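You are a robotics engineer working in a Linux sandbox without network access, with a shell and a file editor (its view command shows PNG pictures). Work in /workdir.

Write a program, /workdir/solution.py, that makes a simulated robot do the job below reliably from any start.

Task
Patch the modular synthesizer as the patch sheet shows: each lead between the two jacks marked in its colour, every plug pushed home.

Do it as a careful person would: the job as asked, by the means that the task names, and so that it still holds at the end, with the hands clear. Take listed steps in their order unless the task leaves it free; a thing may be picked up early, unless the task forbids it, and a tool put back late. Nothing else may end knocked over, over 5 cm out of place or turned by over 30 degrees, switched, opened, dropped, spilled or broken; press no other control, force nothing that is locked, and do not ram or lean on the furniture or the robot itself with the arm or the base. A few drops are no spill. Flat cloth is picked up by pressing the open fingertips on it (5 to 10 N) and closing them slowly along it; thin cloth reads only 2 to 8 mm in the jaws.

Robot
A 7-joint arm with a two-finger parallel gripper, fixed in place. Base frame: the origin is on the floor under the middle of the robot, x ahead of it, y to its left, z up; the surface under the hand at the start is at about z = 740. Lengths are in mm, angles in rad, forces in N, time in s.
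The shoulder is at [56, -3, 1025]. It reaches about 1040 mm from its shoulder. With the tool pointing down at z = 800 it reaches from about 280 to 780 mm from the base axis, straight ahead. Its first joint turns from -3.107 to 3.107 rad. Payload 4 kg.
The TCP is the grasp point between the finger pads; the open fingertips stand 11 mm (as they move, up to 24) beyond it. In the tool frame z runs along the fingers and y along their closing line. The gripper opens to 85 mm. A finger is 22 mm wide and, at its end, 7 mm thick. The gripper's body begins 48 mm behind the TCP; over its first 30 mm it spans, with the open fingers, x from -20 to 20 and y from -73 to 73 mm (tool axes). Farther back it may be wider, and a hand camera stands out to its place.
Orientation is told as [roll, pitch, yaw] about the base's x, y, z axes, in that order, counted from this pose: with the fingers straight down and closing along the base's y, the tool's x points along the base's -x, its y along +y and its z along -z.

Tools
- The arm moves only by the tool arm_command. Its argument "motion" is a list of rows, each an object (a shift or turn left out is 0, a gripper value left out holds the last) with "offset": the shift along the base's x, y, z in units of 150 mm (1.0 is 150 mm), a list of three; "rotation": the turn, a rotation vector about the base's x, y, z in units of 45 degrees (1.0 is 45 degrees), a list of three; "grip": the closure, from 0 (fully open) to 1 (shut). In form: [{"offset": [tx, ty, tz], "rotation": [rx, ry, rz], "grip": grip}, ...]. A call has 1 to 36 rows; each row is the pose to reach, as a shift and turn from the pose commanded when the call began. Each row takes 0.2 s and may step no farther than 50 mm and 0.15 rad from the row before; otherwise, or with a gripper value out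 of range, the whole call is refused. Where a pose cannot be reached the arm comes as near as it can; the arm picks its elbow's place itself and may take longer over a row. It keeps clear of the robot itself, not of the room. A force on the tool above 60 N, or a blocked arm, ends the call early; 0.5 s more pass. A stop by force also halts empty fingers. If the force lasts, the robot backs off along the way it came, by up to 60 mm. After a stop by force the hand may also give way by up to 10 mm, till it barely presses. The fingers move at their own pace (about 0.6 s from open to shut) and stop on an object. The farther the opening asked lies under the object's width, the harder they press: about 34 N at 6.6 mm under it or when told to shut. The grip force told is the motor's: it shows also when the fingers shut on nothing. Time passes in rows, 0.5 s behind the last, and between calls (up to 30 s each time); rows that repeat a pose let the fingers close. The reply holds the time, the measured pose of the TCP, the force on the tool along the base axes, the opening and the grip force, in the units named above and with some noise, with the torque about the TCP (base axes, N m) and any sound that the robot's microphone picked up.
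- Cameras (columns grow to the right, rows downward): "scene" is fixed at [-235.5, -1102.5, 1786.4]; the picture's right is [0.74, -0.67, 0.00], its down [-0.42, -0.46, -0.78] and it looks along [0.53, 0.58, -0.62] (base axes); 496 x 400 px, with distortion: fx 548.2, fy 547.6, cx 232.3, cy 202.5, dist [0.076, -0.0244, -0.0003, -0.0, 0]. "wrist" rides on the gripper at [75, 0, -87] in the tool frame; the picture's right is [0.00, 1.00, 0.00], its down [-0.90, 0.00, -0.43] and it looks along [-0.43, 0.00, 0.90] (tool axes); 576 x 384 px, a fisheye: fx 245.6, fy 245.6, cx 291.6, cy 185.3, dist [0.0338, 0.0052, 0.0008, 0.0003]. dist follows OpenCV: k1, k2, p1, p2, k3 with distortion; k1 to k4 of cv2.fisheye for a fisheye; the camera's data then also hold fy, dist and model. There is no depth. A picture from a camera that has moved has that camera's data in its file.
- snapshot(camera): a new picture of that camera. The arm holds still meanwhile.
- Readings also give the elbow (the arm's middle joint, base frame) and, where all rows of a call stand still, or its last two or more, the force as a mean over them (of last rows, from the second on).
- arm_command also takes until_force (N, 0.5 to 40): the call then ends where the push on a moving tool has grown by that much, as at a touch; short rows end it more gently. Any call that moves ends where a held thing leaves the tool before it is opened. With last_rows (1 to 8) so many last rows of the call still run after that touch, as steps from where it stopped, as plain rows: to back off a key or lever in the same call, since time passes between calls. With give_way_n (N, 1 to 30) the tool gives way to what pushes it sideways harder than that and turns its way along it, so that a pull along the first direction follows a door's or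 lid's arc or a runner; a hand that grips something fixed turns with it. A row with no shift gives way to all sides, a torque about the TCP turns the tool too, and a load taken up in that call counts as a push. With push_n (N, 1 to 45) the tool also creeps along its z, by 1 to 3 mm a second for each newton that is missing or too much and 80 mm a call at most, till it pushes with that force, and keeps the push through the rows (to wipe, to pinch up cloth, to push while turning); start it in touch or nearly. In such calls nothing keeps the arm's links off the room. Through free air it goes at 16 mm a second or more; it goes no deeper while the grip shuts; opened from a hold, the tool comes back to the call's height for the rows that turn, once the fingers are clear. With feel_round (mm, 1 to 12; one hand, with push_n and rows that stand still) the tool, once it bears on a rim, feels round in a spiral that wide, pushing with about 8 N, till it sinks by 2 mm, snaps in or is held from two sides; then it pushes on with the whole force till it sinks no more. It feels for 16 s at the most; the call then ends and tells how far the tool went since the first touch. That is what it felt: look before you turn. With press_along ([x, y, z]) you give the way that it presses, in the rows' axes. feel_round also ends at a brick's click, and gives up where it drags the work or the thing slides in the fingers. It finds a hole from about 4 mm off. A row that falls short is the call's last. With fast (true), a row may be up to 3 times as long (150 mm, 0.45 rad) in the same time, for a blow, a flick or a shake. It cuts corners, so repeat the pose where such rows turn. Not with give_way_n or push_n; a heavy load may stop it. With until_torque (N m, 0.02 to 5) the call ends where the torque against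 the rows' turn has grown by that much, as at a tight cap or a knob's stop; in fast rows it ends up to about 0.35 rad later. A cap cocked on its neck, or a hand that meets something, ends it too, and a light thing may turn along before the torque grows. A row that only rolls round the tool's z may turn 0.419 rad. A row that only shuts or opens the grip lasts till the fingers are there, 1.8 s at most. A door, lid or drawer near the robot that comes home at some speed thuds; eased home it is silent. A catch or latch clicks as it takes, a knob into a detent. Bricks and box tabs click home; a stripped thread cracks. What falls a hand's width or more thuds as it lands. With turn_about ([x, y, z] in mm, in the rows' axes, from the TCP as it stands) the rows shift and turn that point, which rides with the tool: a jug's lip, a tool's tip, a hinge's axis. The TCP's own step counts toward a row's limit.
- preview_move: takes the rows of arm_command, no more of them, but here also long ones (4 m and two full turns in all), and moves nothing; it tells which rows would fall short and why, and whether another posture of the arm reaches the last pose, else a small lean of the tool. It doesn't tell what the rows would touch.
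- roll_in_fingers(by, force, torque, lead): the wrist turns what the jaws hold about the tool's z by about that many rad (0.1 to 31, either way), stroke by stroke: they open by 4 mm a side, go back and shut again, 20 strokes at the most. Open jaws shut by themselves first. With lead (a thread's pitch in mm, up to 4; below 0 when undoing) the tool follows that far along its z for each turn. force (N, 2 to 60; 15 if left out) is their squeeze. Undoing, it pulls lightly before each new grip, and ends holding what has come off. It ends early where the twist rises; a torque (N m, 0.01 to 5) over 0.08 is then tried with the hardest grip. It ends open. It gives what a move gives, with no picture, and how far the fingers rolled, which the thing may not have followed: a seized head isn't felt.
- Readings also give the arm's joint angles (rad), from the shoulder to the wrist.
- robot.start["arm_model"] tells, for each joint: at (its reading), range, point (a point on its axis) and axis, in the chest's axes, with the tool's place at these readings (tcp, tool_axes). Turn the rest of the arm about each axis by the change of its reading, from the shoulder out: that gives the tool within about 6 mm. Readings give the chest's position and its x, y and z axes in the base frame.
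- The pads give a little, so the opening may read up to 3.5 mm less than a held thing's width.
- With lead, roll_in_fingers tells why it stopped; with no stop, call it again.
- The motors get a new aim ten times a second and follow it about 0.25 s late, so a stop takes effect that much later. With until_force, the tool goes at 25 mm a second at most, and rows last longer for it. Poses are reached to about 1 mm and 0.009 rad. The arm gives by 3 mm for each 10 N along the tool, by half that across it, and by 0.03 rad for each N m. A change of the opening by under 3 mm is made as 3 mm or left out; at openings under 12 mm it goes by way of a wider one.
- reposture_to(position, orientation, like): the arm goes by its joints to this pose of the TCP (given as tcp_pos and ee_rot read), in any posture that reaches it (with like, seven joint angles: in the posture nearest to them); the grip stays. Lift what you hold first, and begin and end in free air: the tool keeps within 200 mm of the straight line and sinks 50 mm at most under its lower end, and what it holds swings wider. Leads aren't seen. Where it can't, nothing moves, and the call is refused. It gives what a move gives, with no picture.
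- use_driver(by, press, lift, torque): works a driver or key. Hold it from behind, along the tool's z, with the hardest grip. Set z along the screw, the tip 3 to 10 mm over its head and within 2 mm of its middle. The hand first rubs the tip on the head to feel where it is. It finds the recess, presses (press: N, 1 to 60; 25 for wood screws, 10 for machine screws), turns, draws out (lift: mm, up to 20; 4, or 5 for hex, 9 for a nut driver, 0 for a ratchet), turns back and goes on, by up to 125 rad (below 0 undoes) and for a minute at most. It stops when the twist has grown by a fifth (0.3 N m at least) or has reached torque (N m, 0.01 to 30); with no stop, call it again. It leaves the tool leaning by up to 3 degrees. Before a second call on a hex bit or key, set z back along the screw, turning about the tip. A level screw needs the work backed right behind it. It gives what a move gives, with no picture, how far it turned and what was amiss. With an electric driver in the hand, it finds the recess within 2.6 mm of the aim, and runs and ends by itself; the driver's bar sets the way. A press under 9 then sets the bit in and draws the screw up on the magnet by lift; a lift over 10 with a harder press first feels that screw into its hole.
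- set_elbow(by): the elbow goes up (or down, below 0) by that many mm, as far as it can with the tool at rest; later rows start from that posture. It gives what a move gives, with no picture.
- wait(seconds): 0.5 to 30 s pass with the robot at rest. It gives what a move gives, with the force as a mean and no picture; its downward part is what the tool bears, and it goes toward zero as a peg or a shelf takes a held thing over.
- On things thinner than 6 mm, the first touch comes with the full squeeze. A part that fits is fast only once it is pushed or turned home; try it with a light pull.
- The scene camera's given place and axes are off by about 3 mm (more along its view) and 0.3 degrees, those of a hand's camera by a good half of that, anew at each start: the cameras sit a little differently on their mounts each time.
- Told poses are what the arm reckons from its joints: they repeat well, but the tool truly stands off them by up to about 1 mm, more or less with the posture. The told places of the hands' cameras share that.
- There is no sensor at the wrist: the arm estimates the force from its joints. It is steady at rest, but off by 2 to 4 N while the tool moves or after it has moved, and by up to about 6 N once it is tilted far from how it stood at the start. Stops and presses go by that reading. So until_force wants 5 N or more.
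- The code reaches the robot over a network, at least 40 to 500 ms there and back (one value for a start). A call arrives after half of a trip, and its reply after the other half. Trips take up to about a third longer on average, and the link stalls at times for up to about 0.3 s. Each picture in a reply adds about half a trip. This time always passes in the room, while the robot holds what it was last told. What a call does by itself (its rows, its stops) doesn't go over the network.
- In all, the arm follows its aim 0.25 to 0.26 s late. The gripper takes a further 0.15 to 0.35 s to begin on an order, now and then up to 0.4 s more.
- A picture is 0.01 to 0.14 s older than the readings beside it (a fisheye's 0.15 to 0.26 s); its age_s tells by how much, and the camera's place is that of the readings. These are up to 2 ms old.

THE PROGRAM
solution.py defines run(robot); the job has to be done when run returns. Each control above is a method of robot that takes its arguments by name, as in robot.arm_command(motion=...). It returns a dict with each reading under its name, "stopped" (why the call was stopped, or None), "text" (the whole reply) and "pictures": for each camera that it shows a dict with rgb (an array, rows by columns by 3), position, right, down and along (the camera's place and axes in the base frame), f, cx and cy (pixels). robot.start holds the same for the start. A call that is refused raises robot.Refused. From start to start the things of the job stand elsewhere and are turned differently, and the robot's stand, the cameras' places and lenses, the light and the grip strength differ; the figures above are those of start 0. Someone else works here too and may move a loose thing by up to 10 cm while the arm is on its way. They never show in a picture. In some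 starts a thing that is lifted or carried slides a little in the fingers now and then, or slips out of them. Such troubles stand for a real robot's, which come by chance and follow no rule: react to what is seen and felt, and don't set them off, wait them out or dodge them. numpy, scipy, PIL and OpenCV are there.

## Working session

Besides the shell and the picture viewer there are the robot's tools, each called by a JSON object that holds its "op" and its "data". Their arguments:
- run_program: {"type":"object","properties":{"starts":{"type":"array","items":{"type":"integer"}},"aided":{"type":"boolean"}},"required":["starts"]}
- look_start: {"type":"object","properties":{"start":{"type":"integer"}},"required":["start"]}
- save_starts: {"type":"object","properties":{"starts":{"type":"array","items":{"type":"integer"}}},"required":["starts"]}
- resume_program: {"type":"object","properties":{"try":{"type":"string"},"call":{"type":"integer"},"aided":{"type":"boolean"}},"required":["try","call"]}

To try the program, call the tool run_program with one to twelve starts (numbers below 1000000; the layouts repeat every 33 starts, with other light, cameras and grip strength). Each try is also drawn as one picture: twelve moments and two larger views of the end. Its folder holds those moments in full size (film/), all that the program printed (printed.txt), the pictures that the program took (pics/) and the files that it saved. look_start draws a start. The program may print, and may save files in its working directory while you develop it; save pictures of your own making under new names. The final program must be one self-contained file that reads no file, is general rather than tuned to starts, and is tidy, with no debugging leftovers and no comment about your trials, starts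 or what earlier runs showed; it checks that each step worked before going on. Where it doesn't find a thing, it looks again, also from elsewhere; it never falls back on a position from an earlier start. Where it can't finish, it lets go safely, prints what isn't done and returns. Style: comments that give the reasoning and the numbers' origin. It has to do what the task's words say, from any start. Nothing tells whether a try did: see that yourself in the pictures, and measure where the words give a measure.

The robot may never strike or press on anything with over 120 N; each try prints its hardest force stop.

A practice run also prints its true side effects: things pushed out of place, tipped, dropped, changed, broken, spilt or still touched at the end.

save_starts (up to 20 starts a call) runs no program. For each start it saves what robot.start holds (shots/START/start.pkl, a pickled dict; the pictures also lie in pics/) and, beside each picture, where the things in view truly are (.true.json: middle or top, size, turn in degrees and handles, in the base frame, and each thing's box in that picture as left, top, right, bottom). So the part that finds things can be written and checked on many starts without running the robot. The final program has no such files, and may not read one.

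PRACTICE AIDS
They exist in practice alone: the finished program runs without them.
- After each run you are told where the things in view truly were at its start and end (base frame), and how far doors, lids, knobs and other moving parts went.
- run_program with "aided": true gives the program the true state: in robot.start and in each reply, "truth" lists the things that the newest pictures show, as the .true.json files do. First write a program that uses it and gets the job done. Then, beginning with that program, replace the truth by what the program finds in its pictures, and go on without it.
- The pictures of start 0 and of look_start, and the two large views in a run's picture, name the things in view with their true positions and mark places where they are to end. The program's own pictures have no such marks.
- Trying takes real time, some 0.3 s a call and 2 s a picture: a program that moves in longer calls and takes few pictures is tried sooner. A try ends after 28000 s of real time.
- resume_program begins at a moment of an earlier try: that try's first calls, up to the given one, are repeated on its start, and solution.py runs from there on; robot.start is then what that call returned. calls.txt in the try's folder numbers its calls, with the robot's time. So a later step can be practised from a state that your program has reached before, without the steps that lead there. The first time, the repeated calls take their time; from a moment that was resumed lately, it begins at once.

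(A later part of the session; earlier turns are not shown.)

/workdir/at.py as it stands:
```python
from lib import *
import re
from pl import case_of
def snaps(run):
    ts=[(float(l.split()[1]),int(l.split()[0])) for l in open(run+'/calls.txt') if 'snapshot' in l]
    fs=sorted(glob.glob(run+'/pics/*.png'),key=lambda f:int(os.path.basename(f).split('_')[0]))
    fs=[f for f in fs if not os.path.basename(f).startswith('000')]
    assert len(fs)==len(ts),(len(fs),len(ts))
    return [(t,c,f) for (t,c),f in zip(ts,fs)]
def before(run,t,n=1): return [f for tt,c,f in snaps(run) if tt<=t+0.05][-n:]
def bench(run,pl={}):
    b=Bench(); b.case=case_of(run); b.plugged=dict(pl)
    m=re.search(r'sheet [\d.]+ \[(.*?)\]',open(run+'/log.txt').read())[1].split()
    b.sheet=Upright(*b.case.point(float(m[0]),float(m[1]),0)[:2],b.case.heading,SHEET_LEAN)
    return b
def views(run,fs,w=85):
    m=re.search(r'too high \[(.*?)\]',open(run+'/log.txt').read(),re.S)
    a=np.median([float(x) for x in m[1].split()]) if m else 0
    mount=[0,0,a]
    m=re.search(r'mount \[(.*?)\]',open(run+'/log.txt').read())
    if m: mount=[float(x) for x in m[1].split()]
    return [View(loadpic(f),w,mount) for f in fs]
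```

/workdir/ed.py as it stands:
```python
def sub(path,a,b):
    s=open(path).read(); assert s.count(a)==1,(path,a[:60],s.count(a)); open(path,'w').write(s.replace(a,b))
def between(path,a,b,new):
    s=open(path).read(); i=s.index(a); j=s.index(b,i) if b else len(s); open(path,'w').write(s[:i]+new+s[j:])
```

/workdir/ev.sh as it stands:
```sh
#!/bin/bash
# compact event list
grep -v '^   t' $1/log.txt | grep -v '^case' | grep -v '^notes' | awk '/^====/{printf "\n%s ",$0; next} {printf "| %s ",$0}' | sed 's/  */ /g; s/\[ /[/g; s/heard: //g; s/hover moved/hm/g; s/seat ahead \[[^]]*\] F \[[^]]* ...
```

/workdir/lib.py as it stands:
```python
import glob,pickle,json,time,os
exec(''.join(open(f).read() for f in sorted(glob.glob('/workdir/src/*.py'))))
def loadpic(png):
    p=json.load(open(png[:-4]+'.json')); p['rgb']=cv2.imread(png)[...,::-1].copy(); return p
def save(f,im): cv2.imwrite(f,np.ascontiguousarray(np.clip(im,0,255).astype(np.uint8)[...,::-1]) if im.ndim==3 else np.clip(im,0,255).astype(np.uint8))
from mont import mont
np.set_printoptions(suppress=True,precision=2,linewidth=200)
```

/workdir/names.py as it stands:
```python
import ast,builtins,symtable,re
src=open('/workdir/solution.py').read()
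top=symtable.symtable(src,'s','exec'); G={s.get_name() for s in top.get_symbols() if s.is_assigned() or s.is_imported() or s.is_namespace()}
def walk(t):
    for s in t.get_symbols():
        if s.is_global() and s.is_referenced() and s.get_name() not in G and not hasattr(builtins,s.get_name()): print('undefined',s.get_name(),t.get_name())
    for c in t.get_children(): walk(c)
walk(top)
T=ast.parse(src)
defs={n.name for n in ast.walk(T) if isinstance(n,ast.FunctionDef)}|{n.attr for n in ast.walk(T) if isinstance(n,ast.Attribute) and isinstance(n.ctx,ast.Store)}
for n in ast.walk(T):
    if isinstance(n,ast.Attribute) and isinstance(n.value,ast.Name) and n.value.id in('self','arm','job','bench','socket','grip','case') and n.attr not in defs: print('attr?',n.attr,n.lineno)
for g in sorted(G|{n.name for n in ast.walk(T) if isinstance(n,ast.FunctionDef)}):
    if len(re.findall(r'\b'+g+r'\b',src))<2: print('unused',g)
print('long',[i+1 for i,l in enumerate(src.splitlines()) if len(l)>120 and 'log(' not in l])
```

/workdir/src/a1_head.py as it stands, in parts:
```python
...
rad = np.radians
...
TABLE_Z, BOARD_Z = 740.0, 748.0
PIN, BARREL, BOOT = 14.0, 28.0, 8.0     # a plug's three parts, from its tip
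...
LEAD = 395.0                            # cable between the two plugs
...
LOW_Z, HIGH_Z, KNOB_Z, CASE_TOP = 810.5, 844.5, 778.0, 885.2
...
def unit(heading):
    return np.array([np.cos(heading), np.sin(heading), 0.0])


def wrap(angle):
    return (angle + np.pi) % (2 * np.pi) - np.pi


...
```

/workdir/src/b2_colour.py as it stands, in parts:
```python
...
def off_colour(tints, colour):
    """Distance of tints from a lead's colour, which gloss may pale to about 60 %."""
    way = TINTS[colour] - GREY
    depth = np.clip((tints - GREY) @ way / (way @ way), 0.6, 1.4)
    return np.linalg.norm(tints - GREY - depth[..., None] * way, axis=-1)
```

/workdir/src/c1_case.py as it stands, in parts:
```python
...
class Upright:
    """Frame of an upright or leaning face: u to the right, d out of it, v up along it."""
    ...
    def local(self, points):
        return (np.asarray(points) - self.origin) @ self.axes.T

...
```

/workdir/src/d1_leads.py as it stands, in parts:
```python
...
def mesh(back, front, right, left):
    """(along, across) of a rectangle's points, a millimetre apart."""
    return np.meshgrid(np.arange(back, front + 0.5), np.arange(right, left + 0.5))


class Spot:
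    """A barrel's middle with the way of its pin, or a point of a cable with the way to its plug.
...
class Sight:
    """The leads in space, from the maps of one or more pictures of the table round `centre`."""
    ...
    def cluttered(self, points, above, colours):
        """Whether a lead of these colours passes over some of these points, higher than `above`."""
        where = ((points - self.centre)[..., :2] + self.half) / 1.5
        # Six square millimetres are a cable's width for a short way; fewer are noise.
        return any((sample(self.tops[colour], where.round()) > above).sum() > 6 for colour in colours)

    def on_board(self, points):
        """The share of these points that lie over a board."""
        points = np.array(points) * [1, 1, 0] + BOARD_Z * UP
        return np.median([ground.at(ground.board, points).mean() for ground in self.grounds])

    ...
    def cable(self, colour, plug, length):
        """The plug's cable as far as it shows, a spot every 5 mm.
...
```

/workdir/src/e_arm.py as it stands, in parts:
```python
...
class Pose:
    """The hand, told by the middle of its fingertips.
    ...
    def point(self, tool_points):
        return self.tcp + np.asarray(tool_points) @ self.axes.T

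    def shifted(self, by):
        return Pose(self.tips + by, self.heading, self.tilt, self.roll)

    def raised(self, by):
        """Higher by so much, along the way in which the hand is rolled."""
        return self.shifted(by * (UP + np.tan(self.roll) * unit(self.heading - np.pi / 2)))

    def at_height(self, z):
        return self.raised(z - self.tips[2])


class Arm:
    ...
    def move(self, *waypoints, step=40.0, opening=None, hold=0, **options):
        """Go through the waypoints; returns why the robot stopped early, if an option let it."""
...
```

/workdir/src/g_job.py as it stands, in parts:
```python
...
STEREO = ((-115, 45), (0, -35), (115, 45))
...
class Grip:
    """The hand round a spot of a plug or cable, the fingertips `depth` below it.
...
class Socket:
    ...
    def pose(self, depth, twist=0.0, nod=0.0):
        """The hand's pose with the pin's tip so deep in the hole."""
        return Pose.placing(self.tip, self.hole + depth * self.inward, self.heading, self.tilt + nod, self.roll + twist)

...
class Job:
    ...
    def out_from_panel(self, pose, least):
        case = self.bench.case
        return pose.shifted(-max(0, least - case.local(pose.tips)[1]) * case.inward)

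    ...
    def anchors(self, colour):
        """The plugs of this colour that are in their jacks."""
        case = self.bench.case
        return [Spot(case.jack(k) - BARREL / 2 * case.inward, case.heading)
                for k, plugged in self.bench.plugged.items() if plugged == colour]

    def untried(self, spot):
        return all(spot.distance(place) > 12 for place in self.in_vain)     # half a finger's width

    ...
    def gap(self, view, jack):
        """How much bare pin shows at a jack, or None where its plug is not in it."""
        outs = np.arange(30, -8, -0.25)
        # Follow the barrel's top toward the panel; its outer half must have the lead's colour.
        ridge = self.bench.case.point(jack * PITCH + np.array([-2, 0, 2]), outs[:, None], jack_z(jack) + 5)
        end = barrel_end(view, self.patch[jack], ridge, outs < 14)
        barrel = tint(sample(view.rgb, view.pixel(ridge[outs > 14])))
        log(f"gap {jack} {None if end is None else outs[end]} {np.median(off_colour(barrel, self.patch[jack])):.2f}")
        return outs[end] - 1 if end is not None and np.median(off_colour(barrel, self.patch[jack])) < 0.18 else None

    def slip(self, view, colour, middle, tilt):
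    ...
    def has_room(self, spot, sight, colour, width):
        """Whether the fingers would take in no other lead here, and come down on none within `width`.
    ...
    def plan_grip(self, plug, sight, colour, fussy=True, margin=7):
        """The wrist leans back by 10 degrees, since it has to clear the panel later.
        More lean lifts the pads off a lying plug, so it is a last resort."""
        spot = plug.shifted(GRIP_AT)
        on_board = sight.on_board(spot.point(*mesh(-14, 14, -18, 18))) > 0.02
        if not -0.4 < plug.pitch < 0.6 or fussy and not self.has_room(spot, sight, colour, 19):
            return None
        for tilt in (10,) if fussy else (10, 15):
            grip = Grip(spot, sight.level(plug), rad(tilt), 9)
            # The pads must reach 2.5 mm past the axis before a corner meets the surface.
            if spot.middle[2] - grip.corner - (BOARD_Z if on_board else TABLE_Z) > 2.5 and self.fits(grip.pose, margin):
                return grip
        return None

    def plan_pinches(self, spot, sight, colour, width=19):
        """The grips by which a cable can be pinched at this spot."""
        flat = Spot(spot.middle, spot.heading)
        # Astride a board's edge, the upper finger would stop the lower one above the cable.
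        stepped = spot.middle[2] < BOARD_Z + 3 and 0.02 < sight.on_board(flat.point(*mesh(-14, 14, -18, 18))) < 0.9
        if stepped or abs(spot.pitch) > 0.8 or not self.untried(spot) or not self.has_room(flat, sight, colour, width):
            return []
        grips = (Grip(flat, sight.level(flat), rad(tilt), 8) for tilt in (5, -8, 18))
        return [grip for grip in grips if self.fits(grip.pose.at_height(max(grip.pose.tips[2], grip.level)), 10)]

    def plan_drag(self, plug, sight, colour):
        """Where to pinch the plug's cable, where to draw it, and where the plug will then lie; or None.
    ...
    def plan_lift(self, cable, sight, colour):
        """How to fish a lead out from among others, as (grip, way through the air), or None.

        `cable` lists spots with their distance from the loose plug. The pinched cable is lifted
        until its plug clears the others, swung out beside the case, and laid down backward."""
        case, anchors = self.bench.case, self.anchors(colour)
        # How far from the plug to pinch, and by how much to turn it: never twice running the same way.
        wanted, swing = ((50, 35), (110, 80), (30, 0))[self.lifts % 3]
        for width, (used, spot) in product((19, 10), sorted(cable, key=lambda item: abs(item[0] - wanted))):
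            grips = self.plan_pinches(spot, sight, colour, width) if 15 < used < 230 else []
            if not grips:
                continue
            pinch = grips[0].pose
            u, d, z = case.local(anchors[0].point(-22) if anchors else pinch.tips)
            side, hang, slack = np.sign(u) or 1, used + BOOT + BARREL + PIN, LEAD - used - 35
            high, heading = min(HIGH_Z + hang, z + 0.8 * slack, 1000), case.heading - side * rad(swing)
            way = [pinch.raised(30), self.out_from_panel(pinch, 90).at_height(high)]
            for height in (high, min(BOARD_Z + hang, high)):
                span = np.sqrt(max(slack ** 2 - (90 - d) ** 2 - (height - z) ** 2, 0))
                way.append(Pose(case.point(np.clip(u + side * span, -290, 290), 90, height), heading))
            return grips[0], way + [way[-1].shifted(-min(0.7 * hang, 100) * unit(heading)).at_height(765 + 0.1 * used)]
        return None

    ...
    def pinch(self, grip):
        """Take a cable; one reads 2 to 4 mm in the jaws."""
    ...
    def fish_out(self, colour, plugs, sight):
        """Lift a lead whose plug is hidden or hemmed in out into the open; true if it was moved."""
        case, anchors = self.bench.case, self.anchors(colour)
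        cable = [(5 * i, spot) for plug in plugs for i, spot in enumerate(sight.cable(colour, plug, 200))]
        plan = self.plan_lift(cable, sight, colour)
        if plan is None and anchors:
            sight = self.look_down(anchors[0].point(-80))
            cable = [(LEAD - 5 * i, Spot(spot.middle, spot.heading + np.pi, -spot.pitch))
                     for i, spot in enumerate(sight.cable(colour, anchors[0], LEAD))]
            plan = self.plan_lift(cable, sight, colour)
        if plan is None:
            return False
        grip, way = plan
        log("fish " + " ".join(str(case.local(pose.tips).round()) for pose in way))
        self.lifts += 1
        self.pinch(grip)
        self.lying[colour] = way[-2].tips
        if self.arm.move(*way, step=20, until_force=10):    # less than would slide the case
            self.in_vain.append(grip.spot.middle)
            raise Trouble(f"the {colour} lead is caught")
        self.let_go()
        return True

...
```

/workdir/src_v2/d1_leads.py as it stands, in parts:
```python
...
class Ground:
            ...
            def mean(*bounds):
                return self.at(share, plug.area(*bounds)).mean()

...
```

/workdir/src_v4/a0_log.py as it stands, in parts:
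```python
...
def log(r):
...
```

View /workdir/v/z.png

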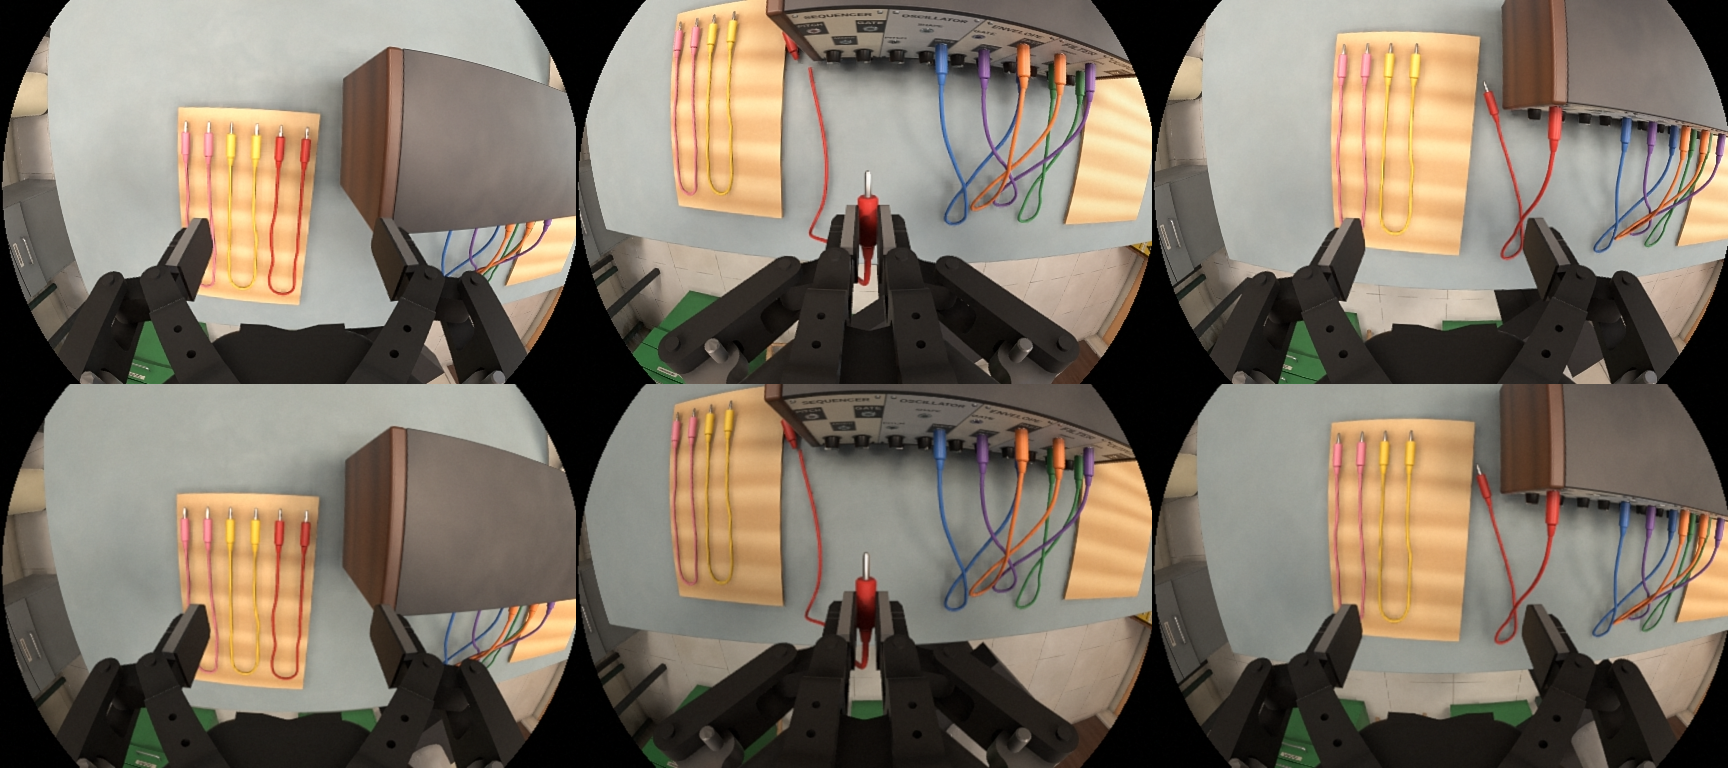

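```bash
cd /workdir && cat t9.py; sed -n 1,30p t7.py; sed -n 1,12p pl.py; awk '/==== jack -7/,/^hover/' runs/024_start208/log.txt | cut -c1-200
```

```text
from at import *
from mv import paint
import sys
R={6:'green',4:'green',2:'blue',-2:'blue',5:'purple',0:'purple',3:'orange'}
def nums(r,ns): return [f'{r}/pics/{n:03d}_wrist.png' for n in ns]
r1,r2='runs/022_start131','runs/022_start148'
H={'pair':(r1,[f for t,c,f in snaps(r1) if t>1120][-0:][:0] or nums(r1,(630,632,634)),(-330,55),'pink',{**R,1:'orange',-7:'red',-4:'red'}),
 'edge':(r2,nums(r2,(257,259,261)),(240,50),'orange',R),
 'hook':(r2,nums(r2,(617,619,621)),(260,110),'orange',R),
 'hook2':(r2,nums(r2,(486,488,490)),(260,110),'orange',R),
 'hook3':(r2,nums(r2,(551,553,555)),(260,110),'orange',R),
 'thick':(r2,nums(r2,(288,290,292)),(194,100),'orange',R),
 'back':(r2,nums(r2,(341,343,345)),(260,110),'orange',R)}
def get(n):
    r,fs,t,c,pl=H[n]; b=bench(r,pl); V=views(r,fs)
    return Sight(V,b,b.case.point(*t,0)-50*b.case.inward,190),b,c
if __name__=='__main__':
  ims=[]
  for n in sys.argv[1:] or H:
    S,b,c=get(n); F=S.plugs(c,np.arange(744,790,3.)); N=[]
    for m in S.notes:
        if all(m[-1].distance(k[-1].middle)>6 for k in N): N.append(m)
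    print(n,' | '.join('%s%s %s h%.0f p%.0f'%('*'*(m[-1] in F),np.round(m[:-1],2),b.case.local(m[-1].middle).round(),np.degrees(wrap(m[-1].heading-b.case.heading)),np.degrees(m[-1].pitch)) for m in N[:4]))
    ims.append(np.hstack([paint(g,c)[140:380,140:380] for g in S.grounds]+[S.grounds[1].rgb[140:380,140:380,::-1].astype(np.uint8)]))
  cv2.imwrite('v/a.png',cv2.resize(np.vstack(ims[:4]),None,fx=1.4,fy=1.4))
from mv import *
import sys
class FA(Arm):
    def __init__(s): s.shoulder=np.array([56,-3,1025.])
for name in sys.argv[1:] or SETS:
    V,b,P,cols=load(name)
    b.sheet=Upright(*b.case.point(400,-200,0)[:2],b.case.heading,SHEET_LEAN)
    J=Job.__new__(Job); J.arm=FA(); J.bench=b; J.in_vain=[]; J.lifts=0
    t=time.time(); S=Sight([V[i] for i in (1,2,6)],b,P-50*b.case.inward,190); print(name,'sight %.1f'%(time.time()-t),end=' ')
    t=time.time(); S.tops; print('tops %.1f'%(time.time()-t))
    L=lambda p: b.case.local(p).round().tolist()
    for c in cols:
        F=[S.settled(p) for p in S.plugs(c,np.arange(744,790,3.))]
        for p in F:
            t=time.time(); g=J.plan_grip(p,S,c); t1=time.time(); d=J.plan_drag(p,S,c); t2=time.time()
            cable=[(5*i,s) for i,s in enumerate(S.cable(c,p,200))]
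            l=J.plan_lift(cable,S,c); t3=time.time()
            print('  ',c,L(p.middle),'p%.0f'%np.degrees(p.pitch),'grip',g and round(np.degrees(g.pose.tilt)),'%.1fs'%(t1-t),'drag',d and (L(d[0].spot.middle),L(d[1].tips),L(d[2])),'%.1fs'%(t2-t1),'lift',l and [L(q.tips) for q in l[1]],'%.1fs'%(t3-t2),len(cable))
        if not F and J.anchors(c):
            a=J.anchors(c)[0]
            cable=[(LEAD-5*i,Spot(s.middle,s.heading+np.pi,-s.pitch)) for i,s in enumerate(S.cable(c,a,LEAD))]
            l=J.plan_lift(cable,S,c)
            print('  ',c,'anchor',len(cable),L(cable[-1][1].middle),l and [L(q.tips) for q in l[1]])
# list pictures of a run with the hand's place in the case frame
import sys,re
from lib import *
def case_of(run):
    c=[l for l in open(run+'/log.txt') if l.startswith('case')]
    m=re.findall(r'[-\d.]+',c[min(3,len(c)-1)])
    return Upright(float(m[1]),float(m[2]),rad(float(m[3])))
def pics(run):
    case=case_of(run); out=[]
    for f in sorted(glob.glob(run+'/pics/*_wrist.png'),key=lambda f:int(os.path.basename(f).split('_')[0])):
        p=json.load(open(f[:-4]+'.json'))
        axes=np.array([p['right'],p['down'],p['along']]).T@CAMERA_AXES.T
==== jack -7 red
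   t=503.9 p=[420.6, -226.9, 936.6] f=[-0.5, -1.9, -0.7] w=85.2 j=[-0.4, 0.3, 0.2, 1.9, -0.0, 0.8, -0.2]  
   t=505.8 p=[559.1, -195.8, 936.2] f=[-1.1, 0.3, -1.4] w=85.2 j=[-0.2, 0.5, 0.1, 1.5, -0.0, 0.9, -0.4]  
   t=507.8 p=[576.5, -57.9, 936.6] f=[-2.0, 0.7, -0.4] w=85.2 j=[0.1, 0.5, 0.2, 1.6, 0.0, 0.9, -0.7]  
notes [ 0.98  0.82 -0.02  9.71  2.87  0.37] [-245.  -46.  753.] -2 [ 0.98  0.82 -0.02  9.72  2.85  0.38] [-245.  -46.  753.] -2 [ 0.98  0.82 -0.02  9.72  2.85  0.38] [-245.  -46.  753.] -2
found red [-217.  -43.  759.] h-3 p0 [-245.  -46.  754.] h-5 p0
   t=514.9 p=[582.7, -197.1, 929.0] f=[-0.3, 1.4, -0.1] w=18.3 j=[-0.2, 0.6, 0.2, 1.5, -0.0, 1.0, -0.5]  
   t=516.9 p=[582.6, -197.6, 814.1] f=[1.0, 1.0, -1.0] w=18.3 j=[-0.2, 0.7, 0.1, 1.6, -0.0, 0.7, -0.5]  
hover moved 0.1 m0.98
```

```bash
cd /workdir && cat > rp.py <<'E'
# replay the planners on recorded "found" events
from at import *
import sys
class FA(Arm):
    def __init__(s): s.shoulder=np.array([56,-3,1025.])
def events(run):
    L=open(run+'/log.txt').read().splitlines(); SN=snaps(run); pl={}; out=[]; t=0; case=None; jack=None
    for i,l in enumerate(L):
        m=re.match(r'\s+t=([\d.]+)',l)
        if m: t=float(m[1])
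        if l.startswith('case') and float(l.split()[1])>0.62:
            x=re.findall(r'-?[\d.]+',l); case=Upright(float(x[1]),float(x[2]),rad(float(x[3])))
        if l.startswith('==== jack'):
            if jack is not None: pl={**pl,jack:col}
            jack,col=int(l.split()[2]),l.split()[3]
        if l.startswith('found'):
            P=[]
            for a,h,p in re.findall(r'\[(.*?)\] h(-?\d+) p(-?\d+)',l):
                P.append(Spot(case.point(*[float(v) for v in a.split()]),case.heading+rad(int(h)),rad(int(p))))
            fs=[f for tt,c,f in SN if tt<=t+0.7][-3:]
            nxt=next(k for k in L[i+1:] if not k.startswith(('   t','notes')))
            out.append(dict(run=run,t=t,jack=jack,col=col,pl=pl,case=case,plugs=P,fs=fs,nxt=nxt))
    return out
def job(e):
    b=bench(e['run'],e['pl']); b.case=e['case']; V=views(e['run'],e['fs'])
    c=np.mean([v.pos for v in V],0); c=c+ (np.mean([d for u,d in STEREO]))*b.case.inward
    S=Sight(V,b,np.append(c[:2],0)-50*b.case.inward,190)
    J=Job.__new__(Job); J.arm=FA(); J.bench=b; J.in_vain=[]; J.lifts=0
    return J,S
def replan(e):
    J,S=job(e); c=e['col']; L=lambda p: e['case'].local(p).round().astype(int).tolist()
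    s='%s t%.0f j%d %s [was %s]'%(e['run'][5:],e['t'],e['jack'],c,re.sub(r'\s+',' ',e['nxt'])[:26])
    for p in e['plugs']:
        g=J.plan_grip(p,S,c); s+=' || %s h%.0f '%(L(p.middle),np.degrees(wrap(p.heading-e['case'].heading)))
        if g: return s+'GRIP'
        d=J.plan_drag(p,S,c)
        if d: return s+'DRAG %s>%s plug %s'%(L(d[0].spot.middle),L(d[1].tips)[:2],L(d[2])[:2])
    l=J.plan_lift([(5*i,q) for p in e['plugs'] for i,q in enumerate(S.cable(c,p,200))],S,c)
    return s+'LIFT %s'%(l and [L(l[0].spot.middle)]+[L(q.tips) for q in l[1][1:]])
def hard(runs):
    for run in runs:
        for e in events(run):
            if e['nxt'].startswith(('fish','TROUBLE')) or e['jack']==-7 and e['run'][-3:] in('202','208','213','225') or e['jack']==-4 and e['nxt'].startswith('drag'): yield e
if __name__=='__main__':
    from multiprocessing import Pool
    E=list(hard(sorted(glob.glob('runs/02[34]_*'))))
    cv2.setNumThreads(1)
    def f(i): return replan(E[i])
    with Pool(2) as p:
        for s in p.imap(f,range(len(E))): print(s,flush=True)
E
python3 - <<'E'
from ed import *
between('src/g_job.py',"        # Astride a board's edge","        if stepped or",'''        # Beside a board, the finger that lands on it would stop the other one above the cable.
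        near, under = (sight.on_board(flat.point(*mesh(-14, 14, -aside, aside))) for aside in (18, 4))
        stepped = spot.middle[2] < BOARD_Z + 3 and near > 0.02 and under < 0.9
''')
E
time OMP_NUM_THREADS=1 python3 rp.py 2>&1 | cut -c1-250
```

```text
023_start131 t615 j-4 red [was drag to [-155. 184. 754.]] || [-237, 24, 754] h25 DRAG [-190, 118, 751]>[-157, 185] plug [-204, 91]
023_start148 t706 j-4 red [was fish [-161. 164. 769.] [-1] || [-238, 19, 754] h24 LIFT [[-206, 81, 750], [-206, 90, 944], [-290, 90, 944], [-290, 90, 848], [-250, 147, 770]]
023_start148 t761 j-4 red [was drag to [-142. 220. 754.]] || [-312, 30, 755] h23 DRAG [-272, 114, 761]>[-240, 198] plug [-276, 112]
023_start148 t792 j-4 red [was drag to [-190. 166. 754.]] || [-252, 101, 754] h39 DRAG [-222, 134, 754]>[-190, 166] plug [-221, 134]
023_start170 t708 j-3 pink [was fish [-117. 205. 765.] [-1] || [-266, 101, 754] h58 LIFT [[-117, 205, 743], [-117, 205, 966], [-232, 90, 966], [-237, 90, 963], [-180, 172, 782]]
023_start170 t759 j-3 pink [was fish [-162. 220. 760.] [-1] || [-273, 64, 754] h26 LIFT [[-162, 220, 739], [-162, 220, 942], [-211, 90, 942], [-211, 90, 942], [-154, 172, 784]]
023_start170 t802 j-3 pink [was fish [-167. 205. 774.] [-1] || [-243, 125, 754] h40 LIFT [[-167, 205, 752], [-167, 205, 984], [-290, 90, 984], [-290, 90, 888], [-234, 170, 774]]
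023_start185 t714 j-4 red [was drag to [-70. 125. 754.]] || [-234, 16, 754] h22 DRAG [-198, 98, 751]>[-174, 169] plug [-206, 85]
023_start185 t745 j-4 red [was drag to [-104. 147. 754.]] || [-174, 94, 746] h46 DRAG [-140, 122, 742]>[-103, 147] plug [-138, 121]
024_start202 t633 j-7 red [was hover moved 0.4 m0.98] || [-221, -70, 754] h-3 DRAG [-224, 4, 750]>[-227, 94] plug [-225, 20]
024_start202 t678 j-4 red [was drag to [-287. 189. 754.]] || [-183, -8, 746] h15 LIFT None
024_start208 t508 j-7 red [was hover moved 0.1 m0.98] || [-217, -43, 759] h-3 DRAG [-220, 17, 749]>[-223, 76] plug [-220, 17]
024_start208 t552 j-4 red [was fish [-152. 88. 763.] [-15] || [-185, -6, 746] h19 LIFT [[-152, 87, 741], [-152, 90, 974], [-290, 90, 974], [-290, 90, 878], [-238, 165, 773]]
024_start208 t594 j-4 red [was drag to [-231. 217. 754.]] || [-163, 27, 746] h41 DRAG [-115, 100, 761]>[-169, 240] plug [-155, 154]
024_start208 t641 j-4 red [was fish [-104. 138. 769.] [-1] || [-186, -13, 746] h24 LIFT [[-148, 78, 750], [-148, 90, 974], [-290, 90, 974], [-290, 90, 878], [-238, 165, 773]]
024_start208 t697 j-4 red [was drag to [-172. 155. 754.]] || [-332, 76, 754] h60 DRAG [-239, 129, 766]>[-168, 153] plug [-266, 109]
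024_start208 t727 j-4 red [was drag to [-82. 169. 754.]] || [-265, 106, 754] h62 DRAG [-182, 143, 760]>[-98, 176] plug [-182, 141]
024_start208 t758 j-4 red [was drag to [-147. 150. 754.]] || [-224, 201, 746] h121 DRAG [-185, 175, 744]>[-147, 150] plug [-186, 176]
024_start213 t484 j-7 red [was drag to [-236. 225. 754.]] || [-224, -56, 754] h2 DRAG [-221, 18, 749]>[-218, 93] plug [-221, 19]
024_start213 t511 j-7 red [was hover moved 1.2 m0.98] || [-224, -56, 754] h4 DRAG [-220, 18, 750]>[-231, 92] plug [-226, 18]
024_start213 t562 j-4 red [was drag to [-274. 183. 754.]] || [-186, -6, 746] h17 LIFT [[-140, 161, 744], [-140, 161, 1000], [-272, 90, 1000], [-290, 90, 953], [-233, 172, 780]]
024_start213 t600 j-4 red [was fish [-163. 212. 833.] [-1] || [-317, 195, 746] h92 LIFT None
024_start213 t656 j-4 red [was fish [-108. 210. 822.] [-1] || [-272, 195, 746] h98 LIFT None
024_start213 t703 j-4 red [was drag to [-212. 87. 754.]] || [-214, 196, 746] h136 LIFT [[-101, 98, 745], [-101, 98, 1000], [-290, 90, 1000], [-290, 90, 933], [-233, 172, 778]]
024_start213 t740 j-4 red [was drag to [-100. 127. 754.]] || [-191, 133, 746] h159 DRAG [-77, 88, 754]>[-100, 127] plug [-222, 141]
024_start213 t882 j-3 pink [was fish [-250. 78. 778.] [-25] || [-332, 5, 754] h46 LIFT [[-246, 81, 758], [-246, 90, 990], [-290, 90, 990], [-290, 90, 893], [-233, 172, 774]]
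024_start216 t616 j-4 red [was fish [-163. 146. 766.] [-1] || [-235, 27, 754] h27 DRAG [-206, 78, 749]>[-223, 151] plug [-223, 92]
024_start216 t682 j-4 red [was fish [-239. 167. 780.] [-2] || [-303, 56, 755] h32 LIFT [[-242, 163, 758], [-242, 163, 1000], [-290, 90, 1000], [-290, 90, 903], [-233, 172, 776]]
024_start216 t735 j-4 red [was drag to [-179. 161. 754.]] || [-243, 99, 754] h45 DRAG [-212, 130, 748]>[-180, 161] plug [-211, 130]
024_start221 t678 j-4 red [was drag to [-227. 146. 754.]] || [-233, 22, 754] h25 DRAG [-204, 75, 749]>[-170, 141] plug [-198, 88]
024_start225 t500 j-7 red [was hover moved 0.7 m0.98] || [-220, -40, 754] h-1 DRAG [-222, 4, 750]>[-225, 64] plug [-223, 20]
024_start225 t545 j-4 red [was fish [-141. 164. 765.] [-1] || [-192, -7, 746] h19 LIFT [[-141, 164, 743], [-141, 164, 1000], [-263, 90, 1000], [-290, 90, 958], [-233, 172, 781]]
024_start225 t608 j-4 red [was drag to [-291. 201. 754.]] || [-183, 33, 746] h32 DRAG [-181, 150, 772]>[-291, 198] plug [-218, 107]
024_start225 t638 j-4 red [was drag to [-267. 126. 754.]] || [-271, 211, 746] h-103 DRAG [-316, 69, 770]>[-277, 114] plug [-260, 263]
024_start225 t933 j-4 red [was drag to [-422. -34. 754.]] || [-318, 174, 754] h-133 DRAG [-356, 117, 772]>[-419, -36] plug [-392, 27]
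024_start225 t974 j-4 red [was TROUBLE no way to take a l] || [-421, -46, 746] h140 LIFT None
024_start225 t997 j-4 red [was drag to [-303. -130. 754.]] || [-422, -46, 746] h140 DRAG [-342, -98, 773]>[-358, -56] plug [-451, -33]
024_start225 t1030 j-4 red [was drag to [-288. -141. 754.]] || [-370, -103, 746] h120 DRAG [-330, -124, 743]>[-289, -142] plug [-330, -123]
real	0m57.390s
user	1m42.585s
sys	0m2.396s
```

```bash
cd /workdir && python3 - <<'E'
from ed import *
f='src/g_job.py'
between(f,"        if stepped or abs(spot.pitch)","        grips = (Grip(flat",'''        # Under an arch of its own lead, the fingers would take the arch instead.
        arched = sight.cluttered(flat.point(*mesh(-12, 12, -9, 9)), spot.middle[2] + 25, [colour])
        if (stepped or arched or abs(spot.pitch) > 0.8 or not self.untried(spot)
                or not self.has_room(flat, sight, colour, width)):
            return []
''')
between(f,"            pinch = grips[0].pose\n","        return None\n\n    # -- Handling",'''            pinch, hang = grips[0].pose, used + BOOT + BARREL + PIN
            root = anchors[0].point(-BARREL / 2 - BOOT) if anchors else pinch.tips
            slack = LEAD - used - 55        # bends and loops take up some of the length

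            def tethered(pose):
                """The pose, drawn toward the lead's plugged end as far as the slack demands."""
                way = pose.tips - root
                excess = 1 - np.sqrt(max(slack ** 2 - way[2] ** 2, 0)) / (np.hypot(*way[:2]) + 1e-6)
                return self.out_from_panel(pose.shifted(-max(excess, 0) * way * [1, 1, 0]), 90)

            side = np.sign(case.local(root)[0]) or 1
            high, heading = min(HIGH_Z + hang, root[2] + 0.8 * slack, 1000), case.heading - side * rad(swing)
            way = [pinch.raised(30), tethered(pinch.at_height(high))]
            way += [tethered(Pose(case.point(290 * side, 90, z), heading)) for z in (high, min(BOARD_Z + hang, high))]
            return grips[0], way + [way[-1].shifted(-min(0.7 * hang, 100) * unit(heading)).at_height(765 + 0.1 * used)]
''')
sub(f,'''        if self.arm.move(*way, step=20, until_force=10):    # less than would slide the case
''','''        # It stops at less than would slide the case. Where the lift ends early, the rest may still do.
        if self.arm.move(*way, step=20, until_force=10) and self.arm.move(*way[-2:], step=20, until_force=10):
''')
E
time OMP_NUM_THREADS=1 python3 rp.py 2>&1 | cut -c1-250 | grep -E "LIFT|j-7|t594|t608"
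```

```text
023_start148 t706 j-4 red [was fish [-161. 164. 769.] [-1] || [-238, 19, 754] h24 LIFT [[-206, 81, 750], [-206, 90, 944], [-290, 90, 944], [-290, 90, 848], [-250, 147, 770]]
023_start170 t708 j-3 pink [was fish [-117. 205. 765.] [-1] || [-266, 101, 754] h58 LIFT None
023_start170 t759 j-3 pink [was fish [-162. 220. 760.] [-1] || [-273, 64, 754] h26 LIFT [[-162, 220, 739], [-144, 122, 926], [-211, 90, 926], [-211, 90, 926], [-153, 172, 784]]
023_start170 t802 j-3 pink [was fish [-167. 205. 774.] [-1] || [-243, 125, 754] h40 LIFT [[-167, 205, 752], [-167, 205, 984], [-290, 90, 984], [-290, 90, 888], [-234, 170, 774]]
024_start202 t633 j-7 red [was hover moved 0.4 m0.98] || [-221, -70, 754] h-3 DRAG [-224, 4, 750]>[-227, 94] plug [-225, 20]
024_start202 t678 j-4 red [was drag to [-287. 189. 754.]] || [-183, -8, 746] h15 LIFT None
024_start208 t508 j-7 red [was hover moved 0.1 m0.98] || [-217, -43, 759] h-3 DRAG [-220, 17, 749]>[-223, 76] plug [-220, 17]
024_start208 t552 j-4 red [was fish [-152. 88. 763.] [-15] || [-185, -6, 746] h19 LIFT [[-138, 145, 744], [-138, 145, 1000], [-267, 90, 1000], [-290, 90, 938], [-233, 172, 779]]
024_start208 t594 j-4 red [was drag to [-231. 217. 754.]] || [-163, 27, 746] h41 DRAG [-115, 100, 761]>[-169, 240] plug [-155, 154]
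024_start208 t641 j-4 red [was fish [-104. 138. 769.] [-1] || [-186, -13, 746] h24 LIFT [[-103, 138, 747], [-104, 137, 992], [-253, 90, 992], [-289, 90, 953], [-232, 172, 780]]
024_start213 t484 j-7 red [was drag to [-236. 225. 754.]] || [-224, -56, 754] h2 DRAG [-221, 18, 749]>[-218, 93] plug [-221, 19]
024_start213 t511 j-7 red [was hover moved 1.2 m0.98] || [-224, -56, 754] h4 DRAG [-220, 18, 750]>[-231, 92] plug [-226, 18]
024_start213 t562 j-4 red [was drag to [-274. 183. 754.]] || [-186, -6, 746] h17 LIFT [[-140, 161, 744], [-141, 147, 992], [-253, 90, 992], [-289, 90, 953], [-232, 172, 780]]
024_start213 t600 j-4 red [was fish [-163. 212. 833.] [-1] || [-317, 195, 746] h92 LIFT None
024_start213 t656 j-4 red [was fish [-108. 210. 822.] [-1] || [-272, 195, 746] h98 LIFT None
024_start213 t703 j-4 red [was drag to [-212. 87. 754.]] || [-214, 196, 746] h136 LIFT [[-96, 99, 745], [-96, 99, 1000], [-267, 90, 1000], [-290, 90, 938], [-233, 172, 779]]
024_start213 t882 j-3 pink [was fish [-250. 78. 778.] [-25] || [-332, 5, 754] h46 LIFT [[-246, 81, 758], [-246, 90, 990], [-287, 90, 990], [-290, 90, 893], [-233, 172, 774]]
024_start216 t682 j-4 red [was fish [-239. 167. 780.] [-2] || [-303, 56, 755] h32 LIFT [[-242, 163, 758], [-242, 163, 1000], [-290, 90, 1000], [-290, 90, 903], [-233, 172, 776]]
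024_start225 t500 j-7 red [was hover moved 0.7 m0.98] || [-220, -40, 754] h-1 DRAG [-222, 4, 750]>[-225, 64] plug [-223, 20]
024_start225 t545 j-4 red [was fish [-141. 164. 765.] [-1] || [-192, -7, 746] h19 LIFT [[-141, 164, 743], [-143, 144, 988], [-250, 90, 988], [-280, 90, 958], [-222, 172, 781]]
024_start225 t608 j-4 red [was drag to [-291. 201. 754.]] || [-183, 33, 746] h32 DRAG [-181, 150, 772]>[-291, 198] plug [-218, 107]
024_start225 t974 j-4 red [was TROUBLE no way to take a l] || [-421, -46, 746] h140 LIFT None
real	1m27.885s
user	1m53.442s
sys	0m1.996s
```

```bash
cd /workdir && python3 - <<'E'
from ed import *
f='src/g_job.py'
between(f,"    def plan_pinches(","        grips = (Grip(flat",'''    def plan_pinches(self, spot, sight, colour, fussy=True):
        """The grips by which a cable can be pinched at this spot."""
        flat = Spot(spot.middle, spot.heading)
        # Beside a board, the finger that lands on it would stop the other one above the cable.
        near, under = (sight.on_board(flat.point(*mesh(-14, 14, -aside, aside))) for aside in (18, 4))
        stepped = spot.middle[2] < BOARD_Z + 3 and near > 0.02 and under < 0.9
        # Under an arch of its own lead, the fingers may take the arch instead.
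        arched = fussy and sight.cluttered(flat.point(*mesh(-12, 12, -9, 9)), spot.middle[2] + 25, [colour])
        if (stepped or arched or abs(spot.pitch) > 0.8 or not self.untried(spot)
                or not self.has_room(flat, sight, colour, 19 if fussy else 10)):
            return []
''')
sub(f,'''        for width, (used, spot) in product((19, 10), sorted(cable, key=lambda item: abs(item[0] - wanted))):
            grips = self.plan_pinches(spot, sight, colour, width) if''','''        for fussy, (used, spot) in product((True, False), sorted(cable, key=lambda item: abs(item[0] - wanted))):
            grips = self.plan_pinches(spot, sight, colour, fussy) if''')
E
OMP_NUM_THREADS=1 python3 rp.py 2>&1 | cut -c1-250 | grep -E "LIFT None|t708|t678"; for s in 202 225; do ./ev.sh runs/024_start$s | grep -E "held thing" | cut -c1-1500; done; for s in 202 205 208 213 216 219 221 225; do echo -n "$s: "; grep -E "^mount" runs/024_start$s/log.txt | tr '\n' ' '; grep -E "^slip" runs/024_start$s/log.txt | awk '{printf "%s ", $2}'; echo;  grep -E "^gap" runs/024_start$s/log.txt | awk '{printf "%s/%s ", $3,$4}'; echo; done
```

```text
023_start170 t708 j-3 pink [was fish [-117. 205. 765.] [-1] || [-266, 101, 754] h58 LIFT [[-117, 205, 743], [-121, 141, 950], [-228, 90, 950], [-228, 90, 950], [-170, 172, 782]]
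024_start202 t678 j-4 red [was drag to [-287. 189. 754.]] || [-183, -8, 746] h15 LIFT None
024_start213 t600 j-4 red [was fish [-163. 212. 833.] [-1] || [-317, 195, 746] h92 LIFT None
024_start213 t656 j-4 red [was fish [-108. 210. 822.] [-1] || [-272, 195, 746] h98 LIFT None
024_start221 t678 j-4 red [was drag to [-227. 146. 754.]] || [-233, 22, 754] h25 DRAG [-204, 75, 749]>[-170, 141] plug [-198, 88]
024_start225 t974 j-4 red [was TROUBLE no way to take a l] || [-421, -46, 746] h140 LIFT None
== 1 orange | f [202 93 754] h-43 | hm 2.1 m0.93 | picked w=10.8 touch 749.2 r -0.7 m [4.2 -0.2 21.9] | TROUBLE stopped in row 7: the held thing left the tool; the commanded pose is now the measured one | gap 1 None 0.47 | gap 1 None 0.43 | gap 1 None 0.50 | f [213 95 754] h-54 | hm 2.2 m0.90 | picked w=11.2 touch 749.2 r -0.7 m [2.9 0.2 22.2] | slip 1.2 w=10.8 | felt 1 depth 10.9 off [-0.1 -10.9 -2.3] | S 15.5 snap | S 15.5 
== -5 yellow | f [-277 -44 754] h-3 [-307 -46 754] h-3 | hm 0.4 m0.98 | picked w=10.9 touch 749.6 r -0.3 m [4.1 -0.4 21.9] | TROUBLE stopped in row 5: the held thing left the tool; the commanded pose is now the measured one | gap -5 None 0.47 | gap -5 None 0.46 | gap -5 None 0.50 | f [-276 -47 754] h-1 [-306 -46 754] h-3 | hm 0.4 m0.98 | picked w=10.9 touch 749.7 r -0.2 m [3.7 0.6 21.4] | slip -1.7 w=10.5 | felt -5 depth 7.4 off [-0.3 -7.4 -0.5] | S 9.6 | S 10.7 | S 15.1 snap | S 15.4 
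202: mount [-0.5  0.   0. ] of 14 1.0 1.5 0.2 0.1 0.5 0.1 0.8 1.2 0.2 0.0 0.5 0.0 1.2 0.5 
None/0.47 None/0.43 None/0.50 1.25/0.02 1.25/0.03 1.25/0.09 1.0/0.02 0.75/0.06 0.25/0.02 0.25/0.11 0.25/0.02 1.25/0.09 0.75/0.02 1.0/0.09 0.25/0.01 1.0/0.03 1.5/0.03 
205: mount [ 1.2  0.  -0.3] of 14 -1.2 -0.2 -0.9 -0.9 -1.2 -0.9 -0.7 0.1 -1.2 -0.7 -0.9 -0.2 -0.9 0.0 
0.75/0.03 -0.75/0.01 -0.25/0.09 0.75/0.02 0.5/0.02 0.75/0.02 0.25/0.14 0.5/0.03 0.75/0.08 1.0/0.02 0.5/0.01 -0.25/0.06 0.75/0.02 0.75/0.04 
208: mount [-0.  0. -2.] of 14 -0.7 0.1 0.1 -1.7 -0.4 -0.4 -0.2 -0.7 -0.9 0.8 -0.4 0.8 0.0 0.5 
1.5/0.01 0.0/0.03 -0.75/0.14 1.0/0.03 0.5/0.11 0.75/0.02 0.5/0.12 0.5/0.02 1.75/0.08 1.0/0.03 0.75/0.11 0.5/0.04 1.25/0.01 1.0/0.02 
213: mount [-0.8  0.  -1.7] of 14 -0.2 -0.7 -0.2 -1.4 -0.4 -0.4 -0.2 -0.9 -0.2 1.0 0.2 0.5 -0.4 0.0 
1.0/0.02 0.75/0.03 1.75/0.03 0.75/0.04 0.25/0.06 0.25/0.02 0.25/0.03 0.75/0.01 0.5/0.01 1.0/0.02 0.5/0.01 0.75/0.02 1.0/0.02 1.0/0.02 
216: mount [-0.   0.  -2.7] of 14 0.0 -0.2 0.1 0.0 -0.2 0.5 0.0 0.2 0.0 -0.5 -0.2 -0.5 -0.2 -0.4 
1.25/0.03 -0.25/0.04 1.75/0.01 1.25/0.03 0.75/0.03 0.5/0.02 1.5/0.01 0.75/0.01 1.25/0.02 1.0/0.02 0.75/0.01 0.75/0.01 1.0/0.01 1.0/0.02 
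219: mount [0.8 0.  1. ] of 14 1.0 0.5 0.2 0.2 0.8 0.2 1.0 0.2 0.8 0.8 0.8 1.8 0.8 1.5 
1.25/0.01 1.25/0.01 2.0/0.05 0.75/0.01 0.75/0.02 1.25/0.02 1.0/0.06 1.0/0.03 2.0/0.04 1.0/0.02 1.5/0.03 1.25/0.04 1.5/0.02 1.5/0.04 
221: mount [-1.2  0.   1. ] of 14 0.5 0.2 0.5 0.1 0.2 -0.2 0.8 -0.8 0.2 1.5 0.5 1.2 0.2 1.0 
1.25/0.03 0.25/0.02 0.25/0.01 0.5/0.04 0.5/0.04 0.5/0.03 0.25/0.01 0.5/0.01 1.5/0.02 0.75/0.04 0.75/0.02 0.25/0.03 1.0/0.01 0.75/0.03 
225: mount [ 1.   0.  -0.8] of 14 -0.4 0.0 -0.9 -0.7 -0.7 -0.7 0.1 0.5 -0.4 0.5 -0.9 0.1 -1.7 -0.9 
None/0.47 None/0.46 None/0.50 1.0/0.01 -0.25/0.01 1.75/0.01 0.75/0.02 0.25/0.02 0.5/0.02 0.5/0.01 0.25/0.01 -0.75/0.02 0.75/0.02 0.5/0.07 0.25/0.05 1.0/0.01 0.75/0.04 
```

```bash
cd /workdir && cat runs/02[1-4]_*/log.txt | grep "^gap" | awk '{k=($3=="None")?"none":"end"; printf "%s %.2f\n",k,int($4/0.03)*0.03}' | sort | uniq -c; grep -H "^gap" runs/02[1-4]_*/log.txt | awk '($3!="None" && $4>0.13) || ($3=="None" && $4<0.3) || ($3!="None" && $3>2.6)' | cut -c6-80 | head -40
```

```text
    161 end 0.00
    137 end 0.03
     29 end 0.06
     16 end 0.09
     10 end 0.12
      5 end 0.15
      7 end 0.30
      1 end 0.33
      3 none 0.21
      3 none 0.24
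      6 none 0.27
     34 none 0.30
     10 none 0.33
      8 none 0.36
      3 none 0.39
      5 none 0.42
     22 none 0.45
     21 none 0.48
     18 none 0.51
      1 none 0.54
      2 none 0.57
021_start102/log.txt:gap -7 3.0 0.02
021_start102/log.txt:gap 1 2.75 0.03
021_start102/log.txt:gap 5 2.75 0.01
021_start45/log.txt:gap 0 0.0 0.14
021_start64/log.txt:gap -5 2.75 0.08
022_start115/log.txt:gap -3 None 0.25
022_start115/log.txt:gap -3 None 0.22
022_start115/log.txt:gap -3 None 0.23
022_start131/log.txt:gap -2 None 0.28
022_start131/log.txt:gap -6 3.0 0.32
022_start131/log.txt:gap -6 3.5 0.32
022_start131/log.txt:gap -6 None 0.29
022_start131/log.txt:gap -6 3.75 0.32
022_start131/log.txt:gap -6 3.25 0.33
022_start131/log.txt:gap -6 None 0.29
022_start131/log.txt:gap -6 3.25 0.32
022_start131/log.txt:gap -6 None 0.29
022_start131/log.txt:gap -6 3.25 0.31
022_start131/log.txt:gap -6 3.25 0.30
022_start131/log.txt:gap -6 3.25 0.31
022_start131/log.txt:gap -6 None 0.29
022_start131/log.txt:gap -6 None 0.29
022_start148/log.txt:gap -1 0.25 0.16
022_start148/log.txt:gap 3 0.5 0.17
022_start148/log.txt:gap -5 1.75 0.16
022_start148/log.txt:gap -1 0.25 0.15
023_start148/log.txt:gap -5 1.5 0.16
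023_start185/log.txt:gap -3 None 0.24
023_start185/log.txt:gap -3 None 0.24
023_start185/log.txt:gap -3 None 0.23
024_start205/log.txt:gap -1 0.25 0.14
024_start208/log.txt:gap -5 -0.75 0.14
```

```bash
cd /workdir && python3 - <<'E'
from ed import *
f='src/g_job.py'
sub(f,'''        return outs[end] - 1 if end is not None and np.median(off_colour(barrel, self.patch[jack])) < 0.18 else None
''','''        # Gloss takes a barrel's tint up to 0.17 off its colour; the bare panel is 0.3 off or more.
        return outs[end] - 1 if end is not None and np.median(off_colour(barrel, self.patch[jack])) < 0.24 else None
''')
E
./mk.sh; python3 names.py; rm -rf src_v5; cp -r src src_v5
```

```text
unused LOG
unused run
long [7, 8]
```

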